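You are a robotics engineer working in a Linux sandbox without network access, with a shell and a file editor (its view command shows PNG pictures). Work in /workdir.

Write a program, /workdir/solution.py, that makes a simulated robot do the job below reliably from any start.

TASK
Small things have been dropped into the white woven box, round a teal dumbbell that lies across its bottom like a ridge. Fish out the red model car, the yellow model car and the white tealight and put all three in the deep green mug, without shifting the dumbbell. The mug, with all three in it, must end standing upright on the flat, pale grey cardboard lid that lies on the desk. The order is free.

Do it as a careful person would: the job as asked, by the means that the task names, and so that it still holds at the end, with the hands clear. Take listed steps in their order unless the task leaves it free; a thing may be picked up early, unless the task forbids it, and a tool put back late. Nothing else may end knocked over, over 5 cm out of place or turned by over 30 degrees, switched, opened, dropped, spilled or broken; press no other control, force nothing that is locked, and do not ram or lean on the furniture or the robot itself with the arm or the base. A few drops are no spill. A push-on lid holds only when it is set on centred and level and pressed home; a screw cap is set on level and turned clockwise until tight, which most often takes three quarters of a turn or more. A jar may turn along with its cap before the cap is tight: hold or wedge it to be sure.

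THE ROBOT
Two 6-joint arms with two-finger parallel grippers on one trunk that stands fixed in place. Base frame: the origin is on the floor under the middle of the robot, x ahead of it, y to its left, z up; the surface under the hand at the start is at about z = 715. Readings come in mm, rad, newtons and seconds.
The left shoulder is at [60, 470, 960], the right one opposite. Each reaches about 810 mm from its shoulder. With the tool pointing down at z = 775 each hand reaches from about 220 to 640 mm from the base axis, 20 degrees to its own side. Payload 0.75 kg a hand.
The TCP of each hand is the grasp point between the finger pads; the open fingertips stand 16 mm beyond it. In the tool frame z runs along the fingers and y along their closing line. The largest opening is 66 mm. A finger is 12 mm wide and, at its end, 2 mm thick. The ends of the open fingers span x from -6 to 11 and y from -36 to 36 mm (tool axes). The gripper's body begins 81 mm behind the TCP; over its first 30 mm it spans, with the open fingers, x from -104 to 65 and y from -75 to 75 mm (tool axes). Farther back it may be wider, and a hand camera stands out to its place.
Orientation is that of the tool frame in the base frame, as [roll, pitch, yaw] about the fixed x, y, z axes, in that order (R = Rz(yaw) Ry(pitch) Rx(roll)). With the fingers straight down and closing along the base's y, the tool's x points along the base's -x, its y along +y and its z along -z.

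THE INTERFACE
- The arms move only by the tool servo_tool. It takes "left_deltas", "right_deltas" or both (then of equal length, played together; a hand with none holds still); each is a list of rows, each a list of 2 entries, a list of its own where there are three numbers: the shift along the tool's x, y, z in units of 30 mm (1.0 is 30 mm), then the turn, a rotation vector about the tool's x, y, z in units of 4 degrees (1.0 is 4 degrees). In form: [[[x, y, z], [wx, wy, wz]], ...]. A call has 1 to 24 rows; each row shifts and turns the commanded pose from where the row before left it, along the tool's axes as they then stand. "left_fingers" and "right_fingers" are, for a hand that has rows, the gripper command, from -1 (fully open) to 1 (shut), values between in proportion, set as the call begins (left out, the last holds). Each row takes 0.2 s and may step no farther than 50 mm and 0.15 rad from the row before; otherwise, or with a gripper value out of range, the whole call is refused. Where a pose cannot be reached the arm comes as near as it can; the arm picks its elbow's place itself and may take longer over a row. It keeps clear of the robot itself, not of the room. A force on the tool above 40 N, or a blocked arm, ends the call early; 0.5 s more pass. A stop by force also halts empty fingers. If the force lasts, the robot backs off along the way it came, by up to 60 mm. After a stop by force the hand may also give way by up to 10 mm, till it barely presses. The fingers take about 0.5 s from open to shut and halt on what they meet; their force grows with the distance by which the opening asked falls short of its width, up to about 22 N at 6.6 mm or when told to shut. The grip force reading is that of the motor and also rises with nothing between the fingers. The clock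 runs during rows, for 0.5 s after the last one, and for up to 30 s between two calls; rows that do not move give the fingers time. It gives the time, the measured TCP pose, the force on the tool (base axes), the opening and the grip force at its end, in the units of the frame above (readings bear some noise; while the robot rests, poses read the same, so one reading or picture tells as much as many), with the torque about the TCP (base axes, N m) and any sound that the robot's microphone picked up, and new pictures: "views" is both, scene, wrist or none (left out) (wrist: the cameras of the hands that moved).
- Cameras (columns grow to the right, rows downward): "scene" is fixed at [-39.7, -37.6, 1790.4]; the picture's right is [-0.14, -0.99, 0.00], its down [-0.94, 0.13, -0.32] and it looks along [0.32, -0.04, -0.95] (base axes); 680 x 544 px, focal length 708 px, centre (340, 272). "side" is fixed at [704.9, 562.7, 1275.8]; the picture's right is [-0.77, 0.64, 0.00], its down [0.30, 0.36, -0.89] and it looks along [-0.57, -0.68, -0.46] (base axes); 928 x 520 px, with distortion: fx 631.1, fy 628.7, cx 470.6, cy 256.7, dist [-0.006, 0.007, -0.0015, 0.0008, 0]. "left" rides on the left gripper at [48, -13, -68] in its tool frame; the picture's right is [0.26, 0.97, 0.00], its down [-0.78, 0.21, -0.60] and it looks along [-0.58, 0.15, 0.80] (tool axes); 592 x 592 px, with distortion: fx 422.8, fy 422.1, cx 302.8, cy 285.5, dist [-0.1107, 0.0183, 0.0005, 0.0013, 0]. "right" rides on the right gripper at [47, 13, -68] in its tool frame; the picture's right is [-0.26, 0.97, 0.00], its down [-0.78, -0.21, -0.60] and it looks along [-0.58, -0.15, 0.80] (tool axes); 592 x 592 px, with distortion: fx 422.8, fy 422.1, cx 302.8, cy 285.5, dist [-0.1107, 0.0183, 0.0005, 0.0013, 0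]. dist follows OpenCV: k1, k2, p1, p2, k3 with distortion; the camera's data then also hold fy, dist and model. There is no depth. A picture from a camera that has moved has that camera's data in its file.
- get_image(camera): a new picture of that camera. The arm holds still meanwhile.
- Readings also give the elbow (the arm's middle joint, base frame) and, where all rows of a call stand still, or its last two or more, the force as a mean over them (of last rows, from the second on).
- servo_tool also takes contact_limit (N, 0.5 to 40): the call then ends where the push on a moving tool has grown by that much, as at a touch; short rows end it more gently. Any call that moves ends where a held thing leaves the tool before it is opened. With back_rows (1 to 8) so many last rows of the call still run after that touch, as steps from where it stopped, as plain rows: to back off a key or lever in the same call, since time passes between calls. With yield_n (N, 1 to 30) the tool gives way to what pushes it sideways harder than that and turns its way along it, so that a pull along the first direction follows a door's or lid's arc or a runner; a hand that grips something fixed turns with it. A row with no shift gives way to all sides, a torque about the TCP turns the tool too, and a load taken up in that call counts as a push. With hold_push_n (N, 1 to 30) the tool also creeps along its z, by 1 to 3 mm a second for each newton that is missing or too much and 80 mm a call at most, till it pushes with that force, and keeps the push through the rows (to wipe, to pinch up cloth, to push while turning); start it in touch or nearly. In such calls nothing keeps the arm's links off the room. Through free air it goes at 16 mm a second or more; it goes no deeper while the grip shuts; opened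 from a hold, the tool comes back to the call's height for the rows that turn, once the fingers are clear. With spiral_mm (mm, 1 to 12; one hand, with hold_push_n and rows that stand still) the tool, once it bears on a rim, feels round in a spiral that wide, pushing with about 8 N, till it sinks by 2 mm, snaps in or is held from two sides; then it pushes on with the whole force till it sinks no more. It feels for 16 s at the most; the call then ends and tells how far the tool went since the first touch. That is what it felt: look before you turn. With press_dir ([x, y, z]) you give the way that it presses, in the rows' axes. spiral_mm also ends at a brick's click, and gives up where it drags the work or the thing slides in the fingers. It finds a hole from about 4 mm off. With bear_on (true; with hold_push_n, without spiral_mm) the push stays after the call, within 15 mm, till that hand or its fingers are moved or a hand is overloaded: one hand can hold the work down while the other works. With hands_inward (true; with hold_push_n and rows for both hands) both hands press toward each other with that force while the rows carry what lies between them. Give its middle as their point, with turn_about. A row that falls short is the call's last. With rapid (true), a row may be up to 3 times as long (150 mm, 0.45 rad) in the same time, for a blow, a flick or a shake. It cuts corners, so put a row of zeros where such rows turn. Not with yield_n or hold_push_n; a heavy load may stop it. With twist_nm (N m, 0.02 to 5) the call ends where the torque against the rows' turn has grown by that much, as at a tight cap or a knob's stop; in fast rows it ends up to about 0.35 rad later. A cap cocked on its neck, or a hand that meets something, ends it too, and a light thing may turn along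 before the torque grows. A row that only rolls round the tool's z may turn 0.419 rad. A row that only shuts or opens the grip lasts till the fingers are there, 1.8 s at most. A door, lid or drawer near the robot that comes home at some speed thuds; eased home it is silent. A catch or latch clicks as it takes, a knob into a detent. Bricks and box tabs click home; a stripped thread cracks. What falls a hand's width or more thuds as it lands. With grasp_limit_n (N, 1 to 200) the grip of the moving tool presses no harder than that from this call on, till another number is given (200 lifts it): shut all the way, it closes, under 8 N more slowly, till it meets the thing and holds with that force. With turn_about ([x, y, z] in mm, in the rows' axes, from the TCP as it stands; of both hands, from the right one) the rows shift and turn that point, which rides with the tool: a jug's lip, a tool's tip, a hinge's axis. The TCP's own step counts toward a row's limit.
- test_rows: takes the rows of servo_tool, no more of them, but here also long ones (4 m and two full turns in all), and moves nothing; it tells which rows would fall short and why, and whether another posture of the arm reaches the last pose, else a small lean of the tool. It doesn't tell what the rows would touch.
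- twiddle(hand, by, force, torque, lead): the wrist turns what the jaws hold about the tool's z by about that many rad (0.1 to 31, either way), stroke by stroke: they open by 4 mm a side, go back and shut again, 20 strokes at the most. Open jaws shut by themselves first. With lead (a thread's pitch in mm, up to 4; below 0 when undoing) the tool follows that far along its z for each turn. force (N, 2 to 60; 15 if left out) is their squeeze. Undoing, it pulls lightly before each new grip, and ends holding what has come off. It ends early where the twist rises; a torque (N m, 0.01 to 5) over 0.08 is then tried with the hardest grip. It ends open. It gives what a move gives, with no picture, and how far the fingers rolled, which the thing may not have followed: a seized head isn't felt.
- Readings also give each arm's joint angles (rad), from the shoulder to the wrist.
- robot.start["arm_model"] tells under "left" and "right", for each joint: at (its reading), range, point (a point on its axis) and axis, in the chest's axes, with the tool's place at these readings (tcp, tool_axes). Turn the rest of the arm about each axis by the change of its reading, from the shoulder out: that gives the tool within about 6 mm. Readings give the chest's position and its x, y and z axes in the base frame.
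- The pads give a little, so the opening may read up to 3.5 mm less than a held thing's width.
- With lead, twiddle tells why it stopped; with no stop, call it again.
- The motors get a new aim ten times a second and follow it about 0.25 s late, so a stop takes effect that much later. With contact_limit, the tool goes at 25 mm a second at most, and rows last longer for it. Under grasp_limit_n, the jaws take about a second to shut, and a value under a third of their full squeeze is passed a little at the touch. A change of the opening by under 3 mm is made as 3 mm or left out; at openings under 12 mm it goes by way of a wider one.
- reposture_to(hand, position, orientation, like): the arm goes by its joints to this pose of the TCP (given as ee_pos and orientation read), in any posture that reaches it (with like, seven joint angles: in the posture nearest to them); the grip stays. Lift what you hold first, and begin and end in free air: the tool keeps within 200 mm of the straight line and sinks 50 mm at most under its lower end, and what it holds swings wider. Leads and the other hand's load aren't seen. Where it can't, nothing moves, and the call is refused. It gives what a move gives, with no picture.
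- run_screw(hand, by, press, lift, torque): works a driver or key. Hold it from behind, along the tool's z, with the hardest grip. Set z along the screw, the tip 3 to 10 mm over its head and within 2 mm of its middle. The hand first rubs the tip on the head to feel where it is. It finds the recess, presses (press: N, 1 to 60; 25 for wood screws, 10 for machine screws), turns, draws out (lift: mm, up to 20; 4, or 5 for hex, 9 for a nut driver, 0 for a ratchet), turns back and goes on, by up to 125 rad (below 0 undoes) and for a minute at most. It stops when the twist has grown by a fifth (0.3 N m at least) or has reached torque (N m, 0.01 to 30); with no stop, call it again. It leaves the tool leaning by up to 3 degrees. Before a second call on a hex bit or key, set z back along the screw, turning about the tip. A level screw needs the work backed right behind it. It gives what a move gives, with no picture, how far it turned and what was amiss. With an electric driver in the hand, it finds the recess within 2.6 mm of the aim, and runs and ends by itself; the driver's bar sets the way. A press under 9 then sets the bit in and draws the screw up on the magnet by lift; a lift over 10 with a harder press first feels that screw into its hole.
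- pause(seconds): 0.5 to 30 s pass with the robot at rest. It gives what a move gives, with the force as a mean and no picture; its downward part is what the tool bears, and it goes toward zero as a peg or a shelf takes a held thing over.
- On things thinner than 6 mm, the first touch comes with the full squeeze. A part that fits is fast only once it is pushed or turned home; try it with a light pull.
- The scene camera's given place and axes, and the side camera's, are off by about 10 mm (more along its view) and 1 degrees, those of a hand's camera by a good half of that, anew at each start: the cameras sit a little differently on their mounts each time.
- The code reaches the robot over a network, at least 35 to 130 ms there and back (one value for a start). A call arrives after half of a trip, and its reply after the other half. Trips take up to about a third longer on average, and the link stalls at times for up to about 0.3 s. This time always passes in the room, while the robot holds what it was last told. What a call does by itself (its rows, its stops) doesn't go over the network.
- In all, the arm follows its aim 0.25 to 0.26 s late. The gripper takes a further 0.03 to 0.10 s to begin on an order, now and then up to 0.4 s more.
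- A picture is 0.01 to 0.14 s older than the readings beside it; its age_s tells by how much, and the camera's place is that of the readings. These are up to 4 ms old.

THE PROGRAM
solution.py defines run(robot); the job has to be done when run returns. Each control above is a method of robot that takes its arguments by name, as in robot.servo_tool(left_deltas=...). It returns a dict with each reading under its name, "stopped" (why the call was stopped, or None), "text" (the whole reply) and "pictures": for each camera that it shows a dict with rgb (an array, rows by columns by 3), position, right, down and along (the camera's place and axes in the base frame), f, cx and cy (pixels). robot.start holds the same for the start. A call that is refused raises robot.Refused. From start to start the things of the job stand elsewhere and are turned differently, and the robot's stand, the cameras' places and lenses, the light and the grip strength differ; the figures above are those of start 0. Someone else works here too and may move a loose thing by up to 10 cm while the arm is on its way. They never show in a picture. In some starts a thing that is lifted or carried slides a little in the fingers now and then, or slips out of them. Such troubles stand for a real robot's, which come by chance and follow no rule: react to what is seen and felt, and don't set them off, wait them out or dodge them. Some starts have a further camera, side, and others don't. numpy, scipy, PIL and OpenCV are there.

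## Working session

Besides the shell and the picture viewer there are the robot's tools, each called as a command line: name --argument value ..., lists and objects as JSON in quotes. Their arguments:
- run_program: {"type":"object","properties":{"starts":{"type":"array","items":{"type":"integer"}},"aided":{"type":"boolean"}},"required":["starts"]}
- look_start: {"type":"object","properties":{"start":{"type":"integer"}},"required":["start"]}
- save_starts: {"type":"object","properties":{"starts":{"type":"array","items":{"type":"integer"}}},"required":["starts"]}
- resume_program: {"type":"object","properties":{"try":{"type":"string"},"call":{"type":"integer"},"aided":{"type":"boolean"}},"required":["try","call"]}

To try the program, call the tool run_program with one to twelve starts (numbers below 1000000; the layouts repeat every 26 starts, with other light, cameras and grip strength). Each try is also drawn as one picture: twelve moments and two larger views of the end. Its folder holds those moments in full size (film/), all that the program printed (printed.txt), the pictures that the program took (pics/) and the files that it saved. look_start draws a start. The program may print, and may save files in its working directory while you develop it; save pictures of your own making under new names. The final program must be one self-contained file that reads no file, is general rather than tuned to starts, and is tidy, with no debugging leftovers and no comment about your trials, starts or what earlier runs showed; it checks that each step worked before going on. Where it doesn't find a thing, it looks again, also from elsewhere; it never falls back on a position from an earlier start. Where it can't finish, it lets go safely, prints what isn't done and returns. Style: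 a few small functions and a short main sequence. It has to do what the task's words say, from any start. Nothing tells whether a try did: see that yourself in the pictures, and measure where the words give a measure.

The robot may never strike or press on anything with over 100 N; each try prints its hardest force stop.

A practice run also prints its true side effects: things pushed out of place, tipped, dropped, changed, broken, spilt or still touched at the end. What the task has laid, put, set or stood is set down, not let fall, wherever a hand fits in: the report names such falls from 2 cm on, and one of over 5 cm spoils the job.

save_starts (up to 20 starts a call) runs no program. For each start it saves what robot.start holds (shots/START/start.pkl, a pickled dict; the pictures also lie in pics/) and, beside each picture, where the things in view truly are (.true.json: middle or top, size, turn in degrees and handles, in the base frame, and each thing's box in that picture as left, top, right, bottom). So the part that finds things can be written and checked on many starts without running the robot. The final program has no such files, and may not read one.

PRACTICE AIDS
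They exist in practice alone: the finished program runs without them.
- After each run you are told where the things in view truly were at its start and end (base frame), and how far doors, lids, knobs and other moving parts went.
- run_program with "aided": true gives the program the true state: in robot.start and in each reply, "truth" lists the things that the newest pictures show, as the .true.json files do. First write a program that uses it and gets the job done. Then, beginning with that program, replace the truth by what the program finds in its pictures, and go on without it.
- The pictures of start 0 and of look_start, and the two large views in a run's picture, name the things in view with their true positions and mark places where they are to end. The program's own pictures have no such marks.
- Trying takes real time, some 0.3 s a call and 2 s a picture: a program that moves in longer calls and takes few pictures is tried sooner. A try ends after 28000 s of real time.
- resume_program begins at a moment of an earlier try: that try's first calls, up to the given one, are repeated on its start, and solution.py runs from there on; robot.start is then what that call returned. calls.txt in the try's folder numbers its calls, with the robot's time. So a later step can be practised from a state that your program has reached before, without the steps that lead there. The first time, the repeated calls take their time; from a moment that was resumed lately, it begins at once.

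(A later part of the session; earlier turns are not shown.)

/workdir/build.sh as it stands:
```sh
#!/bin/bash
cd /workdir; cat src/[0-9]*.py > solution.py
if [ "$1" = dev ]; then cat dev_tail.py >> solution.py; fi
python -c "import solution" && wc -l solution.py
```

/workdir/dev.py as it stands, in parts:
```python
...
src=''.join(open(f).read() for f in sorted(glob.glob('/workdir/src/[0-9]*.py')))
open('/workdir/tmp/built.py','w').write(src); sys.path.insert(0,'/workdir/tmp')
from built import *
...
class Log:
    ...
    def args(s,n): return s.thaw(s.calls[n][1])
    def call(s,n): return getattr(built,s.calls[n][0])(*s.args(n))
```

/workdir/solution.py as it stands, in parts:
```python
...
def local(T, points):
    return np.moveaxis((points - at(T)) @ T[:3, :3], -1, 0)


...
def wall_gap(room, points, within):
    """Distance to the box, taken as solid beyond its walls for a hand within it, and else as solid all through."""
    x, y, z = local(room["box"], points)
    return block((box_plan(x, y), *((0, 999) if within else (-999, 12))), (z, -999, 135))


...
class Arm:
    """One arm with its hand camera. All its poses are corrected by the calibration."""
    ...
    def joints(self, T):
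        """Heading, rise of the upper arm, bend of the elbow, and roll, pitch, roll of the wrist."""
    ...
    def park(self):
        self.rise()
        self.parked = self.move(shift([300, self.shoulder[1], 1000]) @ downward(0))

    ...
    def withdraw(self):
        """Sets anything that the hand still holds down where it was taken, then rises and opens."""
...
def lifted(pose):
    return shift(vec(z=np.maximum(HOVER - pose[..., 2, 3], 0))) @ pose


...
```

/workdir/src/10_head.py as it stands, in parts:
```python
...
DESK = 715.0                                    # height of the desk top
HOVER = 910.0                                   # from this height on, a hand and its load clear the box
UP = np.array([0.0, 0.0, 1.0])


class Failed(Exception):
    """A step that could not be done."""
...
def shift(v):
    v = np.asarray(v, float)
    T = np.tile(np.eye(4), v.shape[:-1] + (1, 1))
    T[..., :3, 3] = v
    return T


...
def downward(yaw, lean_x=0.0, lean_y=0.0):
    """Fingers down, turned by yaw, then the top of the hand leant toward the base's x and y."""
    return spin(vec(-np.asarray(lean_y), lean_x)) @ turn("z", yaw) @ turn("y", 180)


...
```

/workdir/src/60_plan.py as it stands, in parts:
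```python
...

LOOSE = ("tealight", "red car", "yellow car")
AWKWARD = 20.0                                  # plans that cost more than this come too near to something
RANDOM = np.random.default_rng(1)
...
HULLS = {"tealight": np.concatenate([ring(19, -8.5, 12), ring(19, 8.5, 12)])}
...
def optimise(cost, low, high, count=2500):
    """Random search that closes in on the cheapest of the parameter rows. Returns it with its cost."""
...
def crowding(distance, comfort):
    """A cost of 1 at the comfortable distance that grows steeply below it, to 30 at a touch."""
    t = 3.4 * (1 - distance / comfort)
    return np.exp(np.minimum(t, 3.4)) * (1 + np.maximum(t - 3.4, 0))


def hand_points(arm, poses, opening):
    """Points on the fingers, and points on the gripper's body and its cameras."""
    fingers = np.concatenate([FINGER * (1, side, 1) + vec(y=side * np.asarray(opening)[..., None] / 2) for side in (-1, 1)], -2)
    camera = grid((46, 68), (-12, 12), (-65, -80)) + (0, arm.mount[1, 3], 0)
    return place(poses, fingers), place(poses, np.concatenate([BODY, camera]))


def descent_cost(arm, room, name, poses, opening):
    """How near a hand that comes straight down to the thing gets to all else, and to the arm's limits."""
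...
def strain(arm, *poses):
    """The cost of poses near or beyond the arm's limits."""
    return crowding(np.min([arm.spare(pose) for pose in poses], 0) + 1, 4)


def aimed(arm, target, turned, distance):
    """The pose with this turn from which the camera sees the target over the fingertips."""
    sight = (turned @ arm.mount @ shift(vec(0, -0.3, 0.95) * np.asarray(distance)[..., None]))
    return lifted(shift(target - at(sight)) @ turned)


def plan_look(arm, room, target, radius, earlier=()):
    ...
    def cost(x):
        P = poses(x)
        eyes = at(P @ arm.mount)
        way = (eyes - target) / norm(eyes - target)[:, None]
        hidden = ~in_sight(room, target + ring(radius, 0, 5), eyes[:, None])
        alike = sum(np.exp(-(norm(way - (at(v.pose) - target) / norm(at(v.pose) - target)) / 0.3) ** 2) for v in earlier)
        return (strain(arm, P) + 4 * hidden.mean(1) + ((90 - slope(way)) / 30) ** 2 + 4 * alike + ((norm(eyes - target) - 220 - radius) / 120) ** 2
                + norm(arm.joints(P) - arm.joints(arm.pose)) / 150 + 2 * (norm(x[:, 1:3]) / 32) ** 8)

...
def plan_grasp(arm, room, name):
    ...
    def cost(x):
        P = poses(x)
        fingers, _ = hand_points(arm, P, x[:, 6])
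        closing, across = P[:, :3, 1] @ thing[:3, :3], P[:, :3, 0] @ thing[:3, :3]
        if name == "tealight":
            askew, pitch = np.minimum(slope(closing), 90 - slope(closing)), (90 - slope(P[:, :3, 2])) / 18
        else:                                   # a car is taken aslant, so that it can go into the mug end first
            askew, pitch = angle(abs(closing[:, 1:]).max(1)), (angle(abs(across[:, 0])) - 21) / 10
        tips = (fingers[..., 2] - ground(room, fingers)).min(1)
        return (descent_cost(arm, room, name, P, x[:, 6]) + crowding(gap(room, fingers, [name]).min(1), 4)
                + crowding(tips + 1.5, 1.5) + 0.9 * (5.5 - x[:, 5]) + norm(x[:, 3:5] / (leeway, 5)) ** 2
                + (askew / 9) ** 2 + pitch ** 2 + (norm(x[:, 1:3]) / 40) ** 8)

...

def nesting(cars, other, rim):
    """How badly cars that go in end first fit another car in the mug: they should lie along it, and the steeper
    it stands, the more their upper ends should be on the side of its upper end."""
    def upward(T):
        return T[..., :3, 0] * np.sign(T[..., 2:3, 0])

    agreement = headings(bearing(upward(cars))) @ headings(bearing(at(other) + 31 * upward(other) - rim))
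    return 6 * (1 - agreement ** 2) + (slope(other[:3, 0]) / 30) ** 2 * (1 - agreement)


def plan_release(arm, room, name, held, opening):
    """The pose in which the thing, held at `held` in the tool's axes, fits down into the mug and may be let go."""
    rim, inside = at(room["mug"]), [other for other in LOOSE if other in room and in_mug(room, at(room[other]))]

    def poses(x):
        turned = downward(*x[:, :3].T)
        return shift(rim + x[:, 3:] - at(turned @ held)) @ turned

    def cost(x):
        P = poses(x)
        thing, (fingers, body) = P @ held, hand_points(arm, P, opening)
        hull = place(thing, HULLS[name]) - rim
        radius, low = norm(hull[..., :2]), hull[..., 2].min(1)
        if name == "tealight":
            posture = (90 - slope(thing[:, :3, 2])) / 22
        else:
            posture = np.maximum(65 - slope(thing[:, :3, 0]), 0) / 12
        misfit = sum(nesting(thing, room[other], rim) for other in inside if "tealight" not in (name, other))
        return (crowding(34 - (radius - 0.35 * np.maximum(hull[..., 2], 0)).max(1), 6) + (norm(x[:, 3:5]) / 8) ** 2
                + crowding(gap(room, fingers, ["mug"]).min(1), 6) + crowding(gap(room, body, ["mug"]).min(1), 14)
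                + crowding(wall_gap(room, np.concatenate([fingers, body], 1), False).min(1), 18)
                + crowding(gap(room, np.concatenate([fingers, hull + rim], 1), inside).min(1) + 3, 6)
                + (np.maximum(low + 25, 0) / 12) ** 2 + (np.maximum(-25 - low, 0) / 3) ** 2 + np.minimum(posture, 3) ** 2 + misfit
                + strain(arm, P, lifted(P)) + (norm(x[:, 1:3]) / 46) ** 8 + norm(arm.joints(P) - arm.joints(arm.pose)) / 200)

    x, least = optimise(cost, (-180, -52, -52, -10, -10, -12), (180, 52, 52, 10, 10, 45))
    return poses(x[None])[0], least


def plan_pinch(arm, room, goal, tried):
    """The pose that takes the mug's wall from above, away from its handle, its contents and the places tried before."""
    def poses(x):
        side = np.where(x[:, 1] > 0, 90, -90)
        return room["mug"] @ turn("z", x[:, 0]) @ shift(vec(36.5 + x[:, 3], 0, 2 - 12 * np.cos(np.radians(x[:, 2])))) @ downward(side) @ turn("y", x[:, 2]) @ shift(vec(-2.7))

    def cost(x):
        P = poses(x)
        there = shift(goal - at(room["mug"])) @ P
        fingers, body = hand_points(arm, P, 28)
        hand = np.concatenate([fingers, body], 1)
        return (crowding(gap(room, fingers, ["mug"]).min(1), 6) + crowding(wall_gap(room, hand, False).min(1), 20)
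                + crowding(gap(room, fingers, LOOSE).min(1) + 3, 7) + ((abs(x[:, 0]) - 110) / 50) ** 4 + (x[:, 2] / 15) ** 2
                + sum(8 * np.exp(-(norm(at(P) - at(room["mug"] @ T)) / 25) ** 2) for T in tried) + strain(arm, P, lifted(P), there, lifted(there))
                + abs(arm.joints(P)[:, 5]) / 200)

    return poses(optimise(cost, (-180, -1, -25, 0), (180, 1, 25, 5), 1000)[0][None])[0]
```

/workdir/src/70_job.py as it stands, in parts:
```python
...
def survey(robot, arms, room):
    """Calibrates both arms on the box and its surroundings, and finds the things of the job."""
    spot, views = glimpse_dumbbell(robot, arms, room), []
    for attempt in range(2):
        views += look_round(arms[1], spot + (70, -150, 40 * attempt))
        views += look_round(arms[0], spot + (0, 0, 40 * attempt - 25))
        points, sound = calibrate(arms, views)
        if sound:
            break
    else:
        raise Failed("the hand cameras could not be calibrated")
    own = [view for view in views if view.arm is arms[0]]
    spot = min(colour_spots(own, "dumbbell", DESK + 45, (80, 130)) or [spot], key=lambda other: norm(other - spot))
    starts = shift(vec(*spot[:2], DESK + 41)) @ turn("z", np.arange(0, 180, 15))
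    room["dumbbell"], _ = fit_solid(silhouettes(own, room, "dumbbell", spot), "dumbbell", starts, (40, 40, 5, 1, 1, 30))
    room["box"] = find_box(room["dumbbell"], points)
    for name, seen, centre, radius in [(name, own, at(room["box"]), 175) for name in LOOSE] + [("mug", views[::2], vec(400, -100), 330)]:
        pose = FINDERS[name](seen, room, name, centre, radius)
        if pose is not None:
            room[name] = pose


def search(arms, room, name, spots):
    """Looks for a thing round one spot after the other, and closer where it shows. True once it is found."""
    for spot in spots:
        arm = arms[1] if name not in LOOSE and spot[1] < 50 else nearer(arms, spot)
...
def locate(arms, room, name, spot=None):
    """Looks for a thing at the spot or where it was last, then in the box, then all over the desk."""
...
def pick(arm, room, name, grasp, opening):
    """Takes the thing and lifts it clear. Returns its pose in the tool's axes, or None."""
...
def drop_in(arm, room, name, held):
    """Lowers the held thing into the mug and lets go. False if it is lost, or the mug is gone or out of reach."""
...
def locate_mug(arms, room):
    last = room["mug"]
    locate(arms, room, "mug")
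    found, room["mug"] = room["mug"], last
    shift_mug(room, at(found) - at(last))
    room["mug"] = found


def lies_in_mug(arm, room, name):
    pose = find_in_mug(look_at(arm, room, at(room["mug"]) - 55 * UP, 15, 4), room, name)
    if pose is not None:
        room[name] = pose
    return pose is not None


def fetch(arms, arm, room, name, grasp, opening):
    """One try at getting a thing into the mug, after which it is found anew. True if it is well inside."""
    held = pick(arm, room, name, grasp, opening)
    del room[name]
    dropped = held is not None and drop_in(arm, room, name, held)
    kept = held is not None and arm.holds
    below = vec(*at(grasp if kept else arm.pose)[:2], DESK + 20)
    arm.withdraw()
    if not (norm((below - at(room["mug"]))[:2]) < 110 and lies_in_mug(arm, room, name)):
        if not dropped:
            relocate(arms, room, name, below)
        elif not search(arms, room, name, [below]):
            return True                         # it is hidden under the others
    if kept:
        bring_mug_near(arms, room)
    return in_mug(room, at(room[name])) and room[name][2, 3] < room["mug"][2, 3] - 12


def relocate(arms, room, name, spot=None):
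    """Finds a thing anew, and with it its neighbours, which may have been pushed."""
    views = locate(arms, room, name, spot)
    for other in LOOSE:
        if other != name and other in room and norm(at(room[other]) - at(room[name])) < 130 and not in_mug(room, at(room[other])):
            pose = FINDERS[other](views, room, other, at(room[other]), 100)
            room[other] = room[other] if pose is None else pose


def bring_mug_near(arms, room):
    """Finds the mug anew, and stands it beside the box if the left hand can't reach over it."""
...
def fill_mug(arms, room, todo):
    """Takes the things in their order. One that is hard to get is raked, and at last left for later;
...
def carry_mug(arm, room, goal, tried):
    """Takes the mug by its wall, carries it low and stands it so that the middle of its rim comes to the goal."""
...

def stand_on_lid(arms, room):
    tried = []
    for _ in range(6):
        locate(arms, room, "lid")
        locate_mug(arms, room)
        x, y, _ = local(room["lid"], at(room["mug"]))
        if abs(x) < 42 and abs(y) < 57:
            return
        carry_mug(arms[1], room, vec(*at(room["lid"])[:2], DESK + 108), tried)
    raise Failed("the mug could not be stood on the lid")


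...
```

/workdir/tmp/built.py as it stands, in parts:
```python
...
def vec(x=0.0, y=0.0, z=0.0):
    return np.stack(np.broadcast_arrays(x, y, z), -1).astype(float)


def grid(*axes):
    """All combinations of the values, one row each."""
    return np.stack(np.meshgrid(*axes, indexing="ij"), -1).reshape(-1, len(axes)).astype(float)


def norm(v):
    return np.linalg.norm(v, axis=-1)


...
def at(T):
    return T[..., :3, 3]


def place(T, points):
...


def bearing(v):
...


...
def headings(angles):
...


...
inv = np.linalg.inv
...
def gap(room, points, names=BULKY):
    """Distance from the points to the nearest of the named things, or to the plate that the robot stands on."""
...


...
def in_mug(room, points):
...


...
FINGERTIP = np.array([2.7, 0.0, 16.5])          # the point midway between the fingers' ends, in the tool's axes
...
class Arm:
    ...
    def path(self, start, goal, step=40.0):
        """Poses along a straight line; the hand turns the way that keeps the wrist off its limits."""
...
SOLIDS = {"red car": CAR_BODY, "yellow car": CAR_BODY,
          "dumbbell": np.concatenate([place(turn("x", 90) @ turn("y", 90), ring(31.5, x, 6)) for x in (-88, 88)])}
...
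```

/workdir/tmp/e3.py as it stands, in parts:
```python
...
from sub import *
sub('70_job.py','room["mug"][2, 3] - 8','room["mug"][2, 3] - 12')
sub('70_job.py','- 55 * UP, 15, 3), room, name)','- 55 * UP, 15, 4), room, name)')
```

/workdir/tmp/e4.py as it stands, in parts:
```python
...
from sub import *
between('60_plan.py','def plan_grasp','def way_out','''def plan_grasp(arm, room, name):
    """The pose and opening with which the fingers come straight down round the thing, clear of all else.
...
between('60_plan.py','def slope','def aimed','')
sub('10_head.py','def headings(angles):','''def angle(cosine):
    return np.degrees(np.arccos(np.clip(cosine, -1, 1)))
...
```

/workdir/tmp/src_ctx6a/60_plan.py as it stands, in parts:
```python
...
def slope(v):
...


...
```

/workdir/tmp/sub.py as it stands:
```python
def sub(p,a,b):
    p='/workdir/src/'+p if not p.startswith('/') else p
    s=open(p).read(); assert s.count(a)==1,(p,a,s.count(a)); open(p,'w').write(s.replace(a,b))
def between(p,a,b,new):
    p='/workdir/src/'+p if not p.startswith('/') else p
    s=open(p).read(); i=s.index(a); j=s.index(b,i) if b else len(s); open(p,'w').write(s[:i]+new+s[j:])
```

```bash
cd /workdir && cat > tmp/e5.py <<'EOF'
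import sys; sys.path.insert(0,'/workdir/tmp')
from sub import *
sub('60_plan.py','''        return (descent_cost(arm, room, name, P, x[:, 6]) + crowding(gap(room, fingers, [name]).min(1), 4)
''','''        between = place(P, FINGERTIP + grid((-6, 6), np.linspace(-0.5, 0.5, 13), (0,)) * vec(1, x[:, 6:]))
        return (descent_cost(arm, room, name, P, x[:, 6]) + crowding(gap(room, fingers, [name]).min(1), 4)
                + crowding(gap(room, between, ["mug"]).min(1), 6)
''')
between('60_plan.py','def nesting','def plan_release','''def misfit(cars, room, other):
    """How badly cars that go in end first fit a thing in the mug. They come to lie lowest with their upper ends
    on the side where the thing is highest, and along it if it is a car."""
    def upward(T):
        return T[..., :3, 0] * np.sign(T[..., 2:3, 0])

    high = (at(room[other]) + 31 * upward(room[other]) * (other in SOLIDS) - at(room["mug"]))[:2]
    agreement = headings(bearing(upward(cars))) @ headings(bearing(high))
    if other == "tealight":
        return norm(high) / 5 * (1 - agreement)
    return 6 * (1 - agreement ** 2) + (slope(room[other][:3, 0]) / 30) ** 2 * (1 - agreement)


''')
sub('60_plan.py','misfit = sum(nesting(thing, room[other], rim) for other in inside if "tealight" not in (name, other))','nesting = sum(misfit(thing, room, other) for other in inside if name != "tealight")')
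sub('60_plan.py','** 2 + misfit\n','** 2 + nesting\n')
EOF
python tmp/e5.py && ./build.sh dev && cat > tmp/t3.py <<'EOF'
import sys; sys.path.insert(0,'/workdir')
from dev import *
def uphill(T): return headings(bearing(T[..., :3, 0] * T[..., 2:3, 0]))
L=Log(19,105)
for n,(f,a) in list(enumerate(L.calls)):
    if f=='plan_grasp':
        arm,room,name=L.args(n); P,o,c=L.call(n); print(name,arm.side,at(P),'lean %.0f open %.0f cost %.1f'%(90-slope(P[:3,2]),o,c),'held',at(inv(P)@room[name]),'car',at(room[name])-at(room['mug']))
for s in (104,105,107,109,110,113,114,116,117,118):
  L=Log(17,s); T=open(f'/workdir/runs/017_start{s}/trace.txt').read()
  for n,(f,a) in list(enumerate(L.calls)):
    if f=='plan_release':
        arm,room,name,held,o=L.args(n)
        if name=='tealight': continue
        for m,(g,b) in enumerate(L.calls[:n]):
            if g=='find_in_mug' and b[2]!='tealight': room[b[2]]=L.call(m)
        P,c=L.call(n); ins=[k for k in LOOSE if k in room and in_mug(room,at(room[k]))]
        old=[l for l in T.splitlines() if 'plan_release#%d '%n in l][0].split()[-2]
        print(s,name[:3],'cost %.1f (old %s) slope %.0f low %.0f'%(c,old,slope((P@held)[:3,0]),place(P@held,HULLS[name])[:,2].min()-room['mug'][2,3]),'misfit',[round(float(misfit(P@held,room,k)),1) for k in ins])
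EOF
python tmp/t3.py
```

```text
1404 solution.py
yellow car left [ 309.  -119.7  807. ] lean 38 open 38 cost 27.6 held [-5.2 -1.5 14.6] car [ -5.5 -20.5  -9.5]
yellow car right [ 308.2 -119.2  806.5] lean 16 open 35 cost 30.4 held [10.6  0.7 11.2] car [ -5.5 -20.5  -9.5]
yellow car left [ 311.  -119.   811.8] lean 30 open 40 cost 27.6 held [-2.7  1.3 14.6] car [ -4.2 -17.5  -9.8]
yellow car right [ 313.7 -116.3  812.1] lean 19 open 37 cost 18.9 held [ 9.1 -0.9 14.7] car [ -4.2 -17.5  -9.8]
yellow car left [ 310.5 -119.4  811. ] lean 41 open 38 cost 28.8 held [-2.8 -1.4 13.5] car [ -9.9 -17.7  -7.9]
yellow car right [ 310.7 -119.   816.3] lean 5 open 36 cost 17.7 held [10.1 -0.4 14.8] car [ -9.9 -17.7  -7.9]
104 red cost 2.6 (old 2.66)) slope 54 low -19 misfit [0.0]
104 red cost 2.2 (old 1.64)) slope 57 low -19 misfit [0.2]
104 yel cost 6.2 (old 9.07)) slope 55 low -10 misfit [0.2, 0.1]
105 red cost 3.7 (old 2.45)) slope 54 low -19 misfit [0.9]
105 yel cost 15.5 (old 9.12)) slope 51 low -13 misfit [0.1, 9.8]
107 red cost 2.7 (old 2.73)) slope 54 low -18 misfit [0.0]
107 yel cost 2.0 (old 1.98)) slope 59 low -20 misfit [0.0, 0.0]
109 red cost 2.2 (old 1.86)) slope 60 low -20 misfit [0.3]
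109 yel cost 2.9 (old 2.36)) slope 61 low -18 misfit [0.4, 0.0]
110 red cost 4.6 (old 4.44)) slope 53 low -11 misfit [0.0]
110 yel cost 8.4 (old 9.63)) slope 54 low -4 misfit [1.3, 0.8]
113 red cost 2.3 (old 2.17)) slope 57 low -19 misfit [0.0]
113 yel cost 2.4 (old 2.27)) slope 57 low -18 misfit [0.0, 0.8]
114 red cost 4.5 (old 1.78)) slope 58 low -19 misfit [1.6]
114 yel cost 5.7 (old 2.29)) slope 57 low -18 misfit [3.3, 0.2]
116 red cost 4.3 (old 2.23)) slope 57 low -17 misfit [2.1]
116 yel cost 6.8 (old 6.98)) slope 56 low -14 misfit [1.2, 1.0]
117 red cost 3.7 (old 2.84)) slope 53 low -15 misfit [0.2]
117 yel cost 3.6 (old 2.89)) slope 55 low -18 misfit [0.7, 1.3]
117 yel cost 2.9 (old 2.19)) slope 56 low -17 misfit [0.6, 1.0]
118 red cost 4.2 (old 2.00)) slope 58 low -19 misfit [2.1]
118 yel cost 10.6 (old 8.82)) slope 48 low 0 misfit [0.8, 0.1]
```

```bash
cd /workdir && cat > tmp/e6.py <<'EOF'
import sys; sys.path.insert(0,'/workdir/tmp')
from sub import *
between('60_plan.py','def misfit','def plan_pinch','''def misfit(cars, room, inside):
    """How badly cars that go in end first fit the topmost thing in the mug. They come to lie lowest with their
    upper ends on the side where that thing is highest, and along it if it is a car."""
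    def upward(T):
        return T[..., :3, 0] * np.sign(T[..., 2:3, 0])

    name = max(inside, key=lambda other: room[other][2, 3])
    high = (at(room[name]) + 31 * upward(room[name]) * (name in CARS) - at(room["mug"]))[:2]
    agreement = headings(bearing(upward(cars))) @ headings(bearing(high))
    if name in CARS:
        return 6 * (1 - agreement ** 2) + (slope(room[name][:3, 0]) / 30) ** 2 * (1 - agreement)
    return norm(high) / 5 * (1 - agreement)


def plan_release(arm, room, name, held, opening):
    """The pose in which the thing, held at `held` in the tool's axes, fits down into the mug and may be let go.
    Sought are the hand's turn and lean, and the thing's place from the middle of the rim."""
    rim, inside = at(room["mug"]), [other for other in LOOSE if other in room and in_mug(room, at(room[other]))]

    def poses(x):
        turned = downward(*x[:, :3].T)
        return shift(rim + x[:, 3:] - at(turned @ held)) @ turned

    def cost(x):
        P = poses(x)
        thing, (fingers, body) = P @ held, hand_points(arm, P, opening)
        hull = place(thing, HULLS[name]) - rim
        width, low = (norm(hull[..., :2]) - 0.35 * np.maximum(hull[..., 2], 0)).max(1), hull[..., 2].min(1)
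        if name in CARS:
            posture = np.maximum(65 - slope(thing[:, :3, 0]), 0) / 12
        else:
            posture = (90 - slope(thing[:, :3, 2])) / 22
        return (crowding(34 - width, 6) + (norm(x[:, 3:5]) / 8) ** 2 + np.minimum(posture, 3) ** 2
                + crowding(gap(room, fingers, ["mug"]).min(1), 6) + crowding(gap(room, body, ["mug"]).min(1), 14)
                + crowding(wall_gap(room, np.concatenate([fingers, body], 1), False).min(1), 18)
                + crowding(gap(room, np.concatenate([fingers, hull + rim], 1), inside).min(1) + 3, 6)
                + (np.maximum(low + 25, 0) / 12) ** 2 + (np.maximum(-25 - low, 0) / 3) ** 2
                + strain(arm, P, lifted(P)) + (norm(x[:, 1:3]) / 46) ** 8 + detour(arm, P) / 200)

    def choosy(x):
        return cost(x) + (misfit(poses(x) @ held, room, inside) if inside and name in CARS else 0)

    x = optimise(choosy, (-180, -52, -52, -10, -10, -12), (180, 52, 52, 10, 10, 45))[0][None]
    return poses(x)[0], cost(x)[0]


''')
sub('60_plan.py','def aimed(','''def detour(arm, poses):
    """How far the joints have to turn to get to the poses."""
    return norm(arm.joints(poses) - arm.joints(arm.pose))


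def aimed(''')
sub('60_plan.py','+ norm(arm.joints(P) - arm.joints(arm.pose)) / 150','+ detour(arm, P) / 150')
sub('60_plan.py','LOOSE = ("tealight", "red car", "yellow car")\n','')
sub('10_head.py','UP = np.array([0.0, 0.0, 1.0])\n','UP = np.array([0.0, 0.0, 1.0])\nCARS = ("red car", "yellow car")\nLOOSE = ("tealight",) + CARS                    # the things to fetch, in this order\n')
between('70_job.py','def fetch','def relocate','''def well_inside(room, name):
    return in_mug(room, at(room[name])) and room[name][2, 3] < room["mug"][2, 3] - 12


def stowed(arms, arm, room, name, spot, dropped=False):
    """Finds a thing anew, in the mug if the spot is near that. True if it is well inside."""
    if not (norm((spot - at(room["mug"]))[:2]) < 110 and lies_in_mug(arm, room, name)):
        if not dropped:
            relocate(arms, room, name, spot)
        elif not search(arms, room, name, [spot]):
            return True                         # it was let go in the mug and lies nowhere round it
    return well_inside(room, name)


def fetch(arms, arm, room, name, grasp, opening):
    """One try at getting a thing into the mug. True if it is well inside."""
    held = pick(arm, room, name, grasp, opening)
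    del room[name]
    dropped = held is not None and drop_in(arm, room, name, held)
    kept = held is not None and arm.holds
    below = vec(*at(grasp if kept else arm.pose)[:2], DESK + 20)
    arm.withdraw()
    if kept:
        bring_mug_near(arms, room)
    return stowed(arms, arm, room, name, below, dropped)


''')
between('70_job.py','def stand_on_lid',None,'''def on_lid(room):
    return "lid" in room and "mug" in room and (abs(local(room["lid"], at(room["mug"]))[:2]) < (42, 57)).all()


def stand_on_lid(arms, room):
    tried = []
    for _ in range(6):
        locate(arms, room, "lid")
        locate_mug(arms, room)
        if on_lid(room):
            return
        carry_mug(arms[1], room, vec(*at(room["lid"])[:2], DESK + 108), tried)
    raise Failed("the mug could not be stood on the lid")


def strays(arms, room):
    """The things that lay high in the mug before it was carried, and still aren't well inside."""
    high = [name for name in LOOSE if name in room and not well_inside(room, name)]
    return [name for name in high if not stowed(arms, arms[1], room, name, at(room["mug"]) * (1, 1, 0) + DESK * UP)]


def run(robot):
    arms = [Arm(robot, "left"), Arm(robot, "right")]
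    arms[0].other, arms[1].other = arms[::-1]
    room, todo = {}, list(LOOSE)
    try:
        survey(robot, arms, room)
        for _ in range(2):
            fill_mug(arms, room, todo)
            stand_on_lid(arms, room)
            todo += strays(arms, room)
            if not todo:
                break
    except (Failed, robot.Refused) as failure:
        print(f"Stopped: {failure}.")
        for arm in arms:
            arm.withdraw()
    for name in todo:
        print(f"Not done: the {name} isn't well inside the mug.")
    if not on_lid(room):
        print("Not done: the mug isn't on the lid.")
    for arm in arms:
        arm.park()
''')
sub('70_job.py','''            room[name] = pose


def search(''','''            room[name] = pose
    if "mug" not in room:
        locate(arms, room, "mug")


def search(''')
EOF
python tmp/e6.py && ./build.sh dev && sed -i 's/\[round(float(misfit(P@held,room,k)),1) for k in ins\]/round(float(misfit(P@held,room,ins)),1)/' tmp/t3.py && python tmp/t3.py | tail -22; python -m pyflakes solution.py 2>/dev/null | head
```

```text
1440 solution.py
104 red cost 2.6 (old 2.66)) slope 54 low -19 misfit 0.0
104 red cost 2.0 (old 1.64)) slope 57 low -19 misfit 0.2
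104 yel cost 3.4 (old 9.07)) slope 56 low -11 misfit 0.4
105 red cost 2.8 (old 2.45)) slope 54 low -19 misfit 0.9
105 yel cost 2.0 (old 9.12)) slope 58 low -18 misfit 17.1
107 red cost 2.7 (old 2.73)) slope 54 low -18 misfit 0.0
107 yel cost 2.0 (old 1.98)) slope 58 low -20 misfit 0.0
109 red cost 1.9 (old 1.86)) slope 60 low -20 misfit 0.3
109 yel cost 2.4 (old 2.36)) slope 59 low -18 misfit 0.0
110 red cost 4.6 (old 4.44)) slope 53 low -11 misfit 0.0
110 yel cost 6.1 (old 9.63)) slope 53 low -9 misfit 0.5
113 red cost 2.2 (old 2.17)) slope 57 low -19 misfit 0.0
113 yel cost 2.3 (old 2.27)) slope 57 low -18 misfit 0.8
114 red cost 2.9 (old 1.78)) slope 58 low -19 misfit 1.6
114 yel cost 2.4 (old 2.29)) slope 57 low -18 misfit 0.0
116 red cost 2.2 (old 2.23)) slope 57 low -17 misfit 2.1
116 yel cost 4.7 (old 6.98)) slope 55 low -16 misfit 1.1
117 red cost 3.5 (old 2.84)) slope 53 low -15 misfit 0.2
117 yel cost 2.9 (old 2.89)) slope 55 low -18 misfit 1.3
117 yel cost 2.2 (old 2.19)) slope 55 low -18 misfit 1.2
118 red cost 2.1 (old 2.00)) slope 58 low -19 misfit 2.1
118 yel cost 8.9 (old 8.82)) slope 49 low -1 misfit 0.1
```

```bash
cd /workdir && cat > tmp/e7.py <<'EOF'
import sys; sys.path.insert(0,'/workdir/tmp')
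from sub import *
sub('60_plan.py','''    if name in CARS:
        return 6 * (1 - agreement ** 2) + (slope(room[name][:3, 0]) / 30) ** 2 * (1 - agreement)
''','''    if name in CARS:
        steep = room[name][2, 0] ** 2
        return 6 * (1 - steep) * (1 - agreement ** 2) + 7 * steep * (1 - agreement)
''')
sub('60_plan.py','(180, 52, 52, 10, 10, 45))[0][None]','(180, 52, 52, 10, 10, 45), 5000)[0][None]')
EOF
python tmp/e7.py && ./build.sh dev && python tmp/t3.py | tail -22 | grep yel; python tmp/t3.py | tail -22 | grep "105 yel"
```

```text
1441 solution.py
104 yel cost 3.3 (old 9.07)) slope 58 low -12 misfit 0.4
105 yel cost 5.2 (old 9.12)) slope 51 low -14 misfit 4.5
107 yel cost 1.9 (old 1.98)) slope 58 low -20 misfit 0.0
109 yel cost 2.3 (old 2.36)) slope 59 low -20 misfit 0.0
110 yel cost 5.5 (old 9.63)) slope 52 low -13 misfit 1.3
113 yel cost 2.3 (old 2.27)) slope 57 low -19 misfit 1.4
114 yel cost 2.4 (old 2.29)) slope 57 low -19 misfit 0.0
116 yel cost 4.6 (old 6.98)) slope 55 low -14 misfit 1.6
117 yel cost 2.9 (old 2.89)) slope 55 low -17 misfit 0.5
117 yel cost 2.3 (old 2.19)) slope 55 low -17 misfit 0.6
118 yel cost 8.5 (old 8.82)) slope 48 low -0 misfit 0.2
105 yel cost 5.2 (old 9.12)) slope 51 low -14 misfit 4.5
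```

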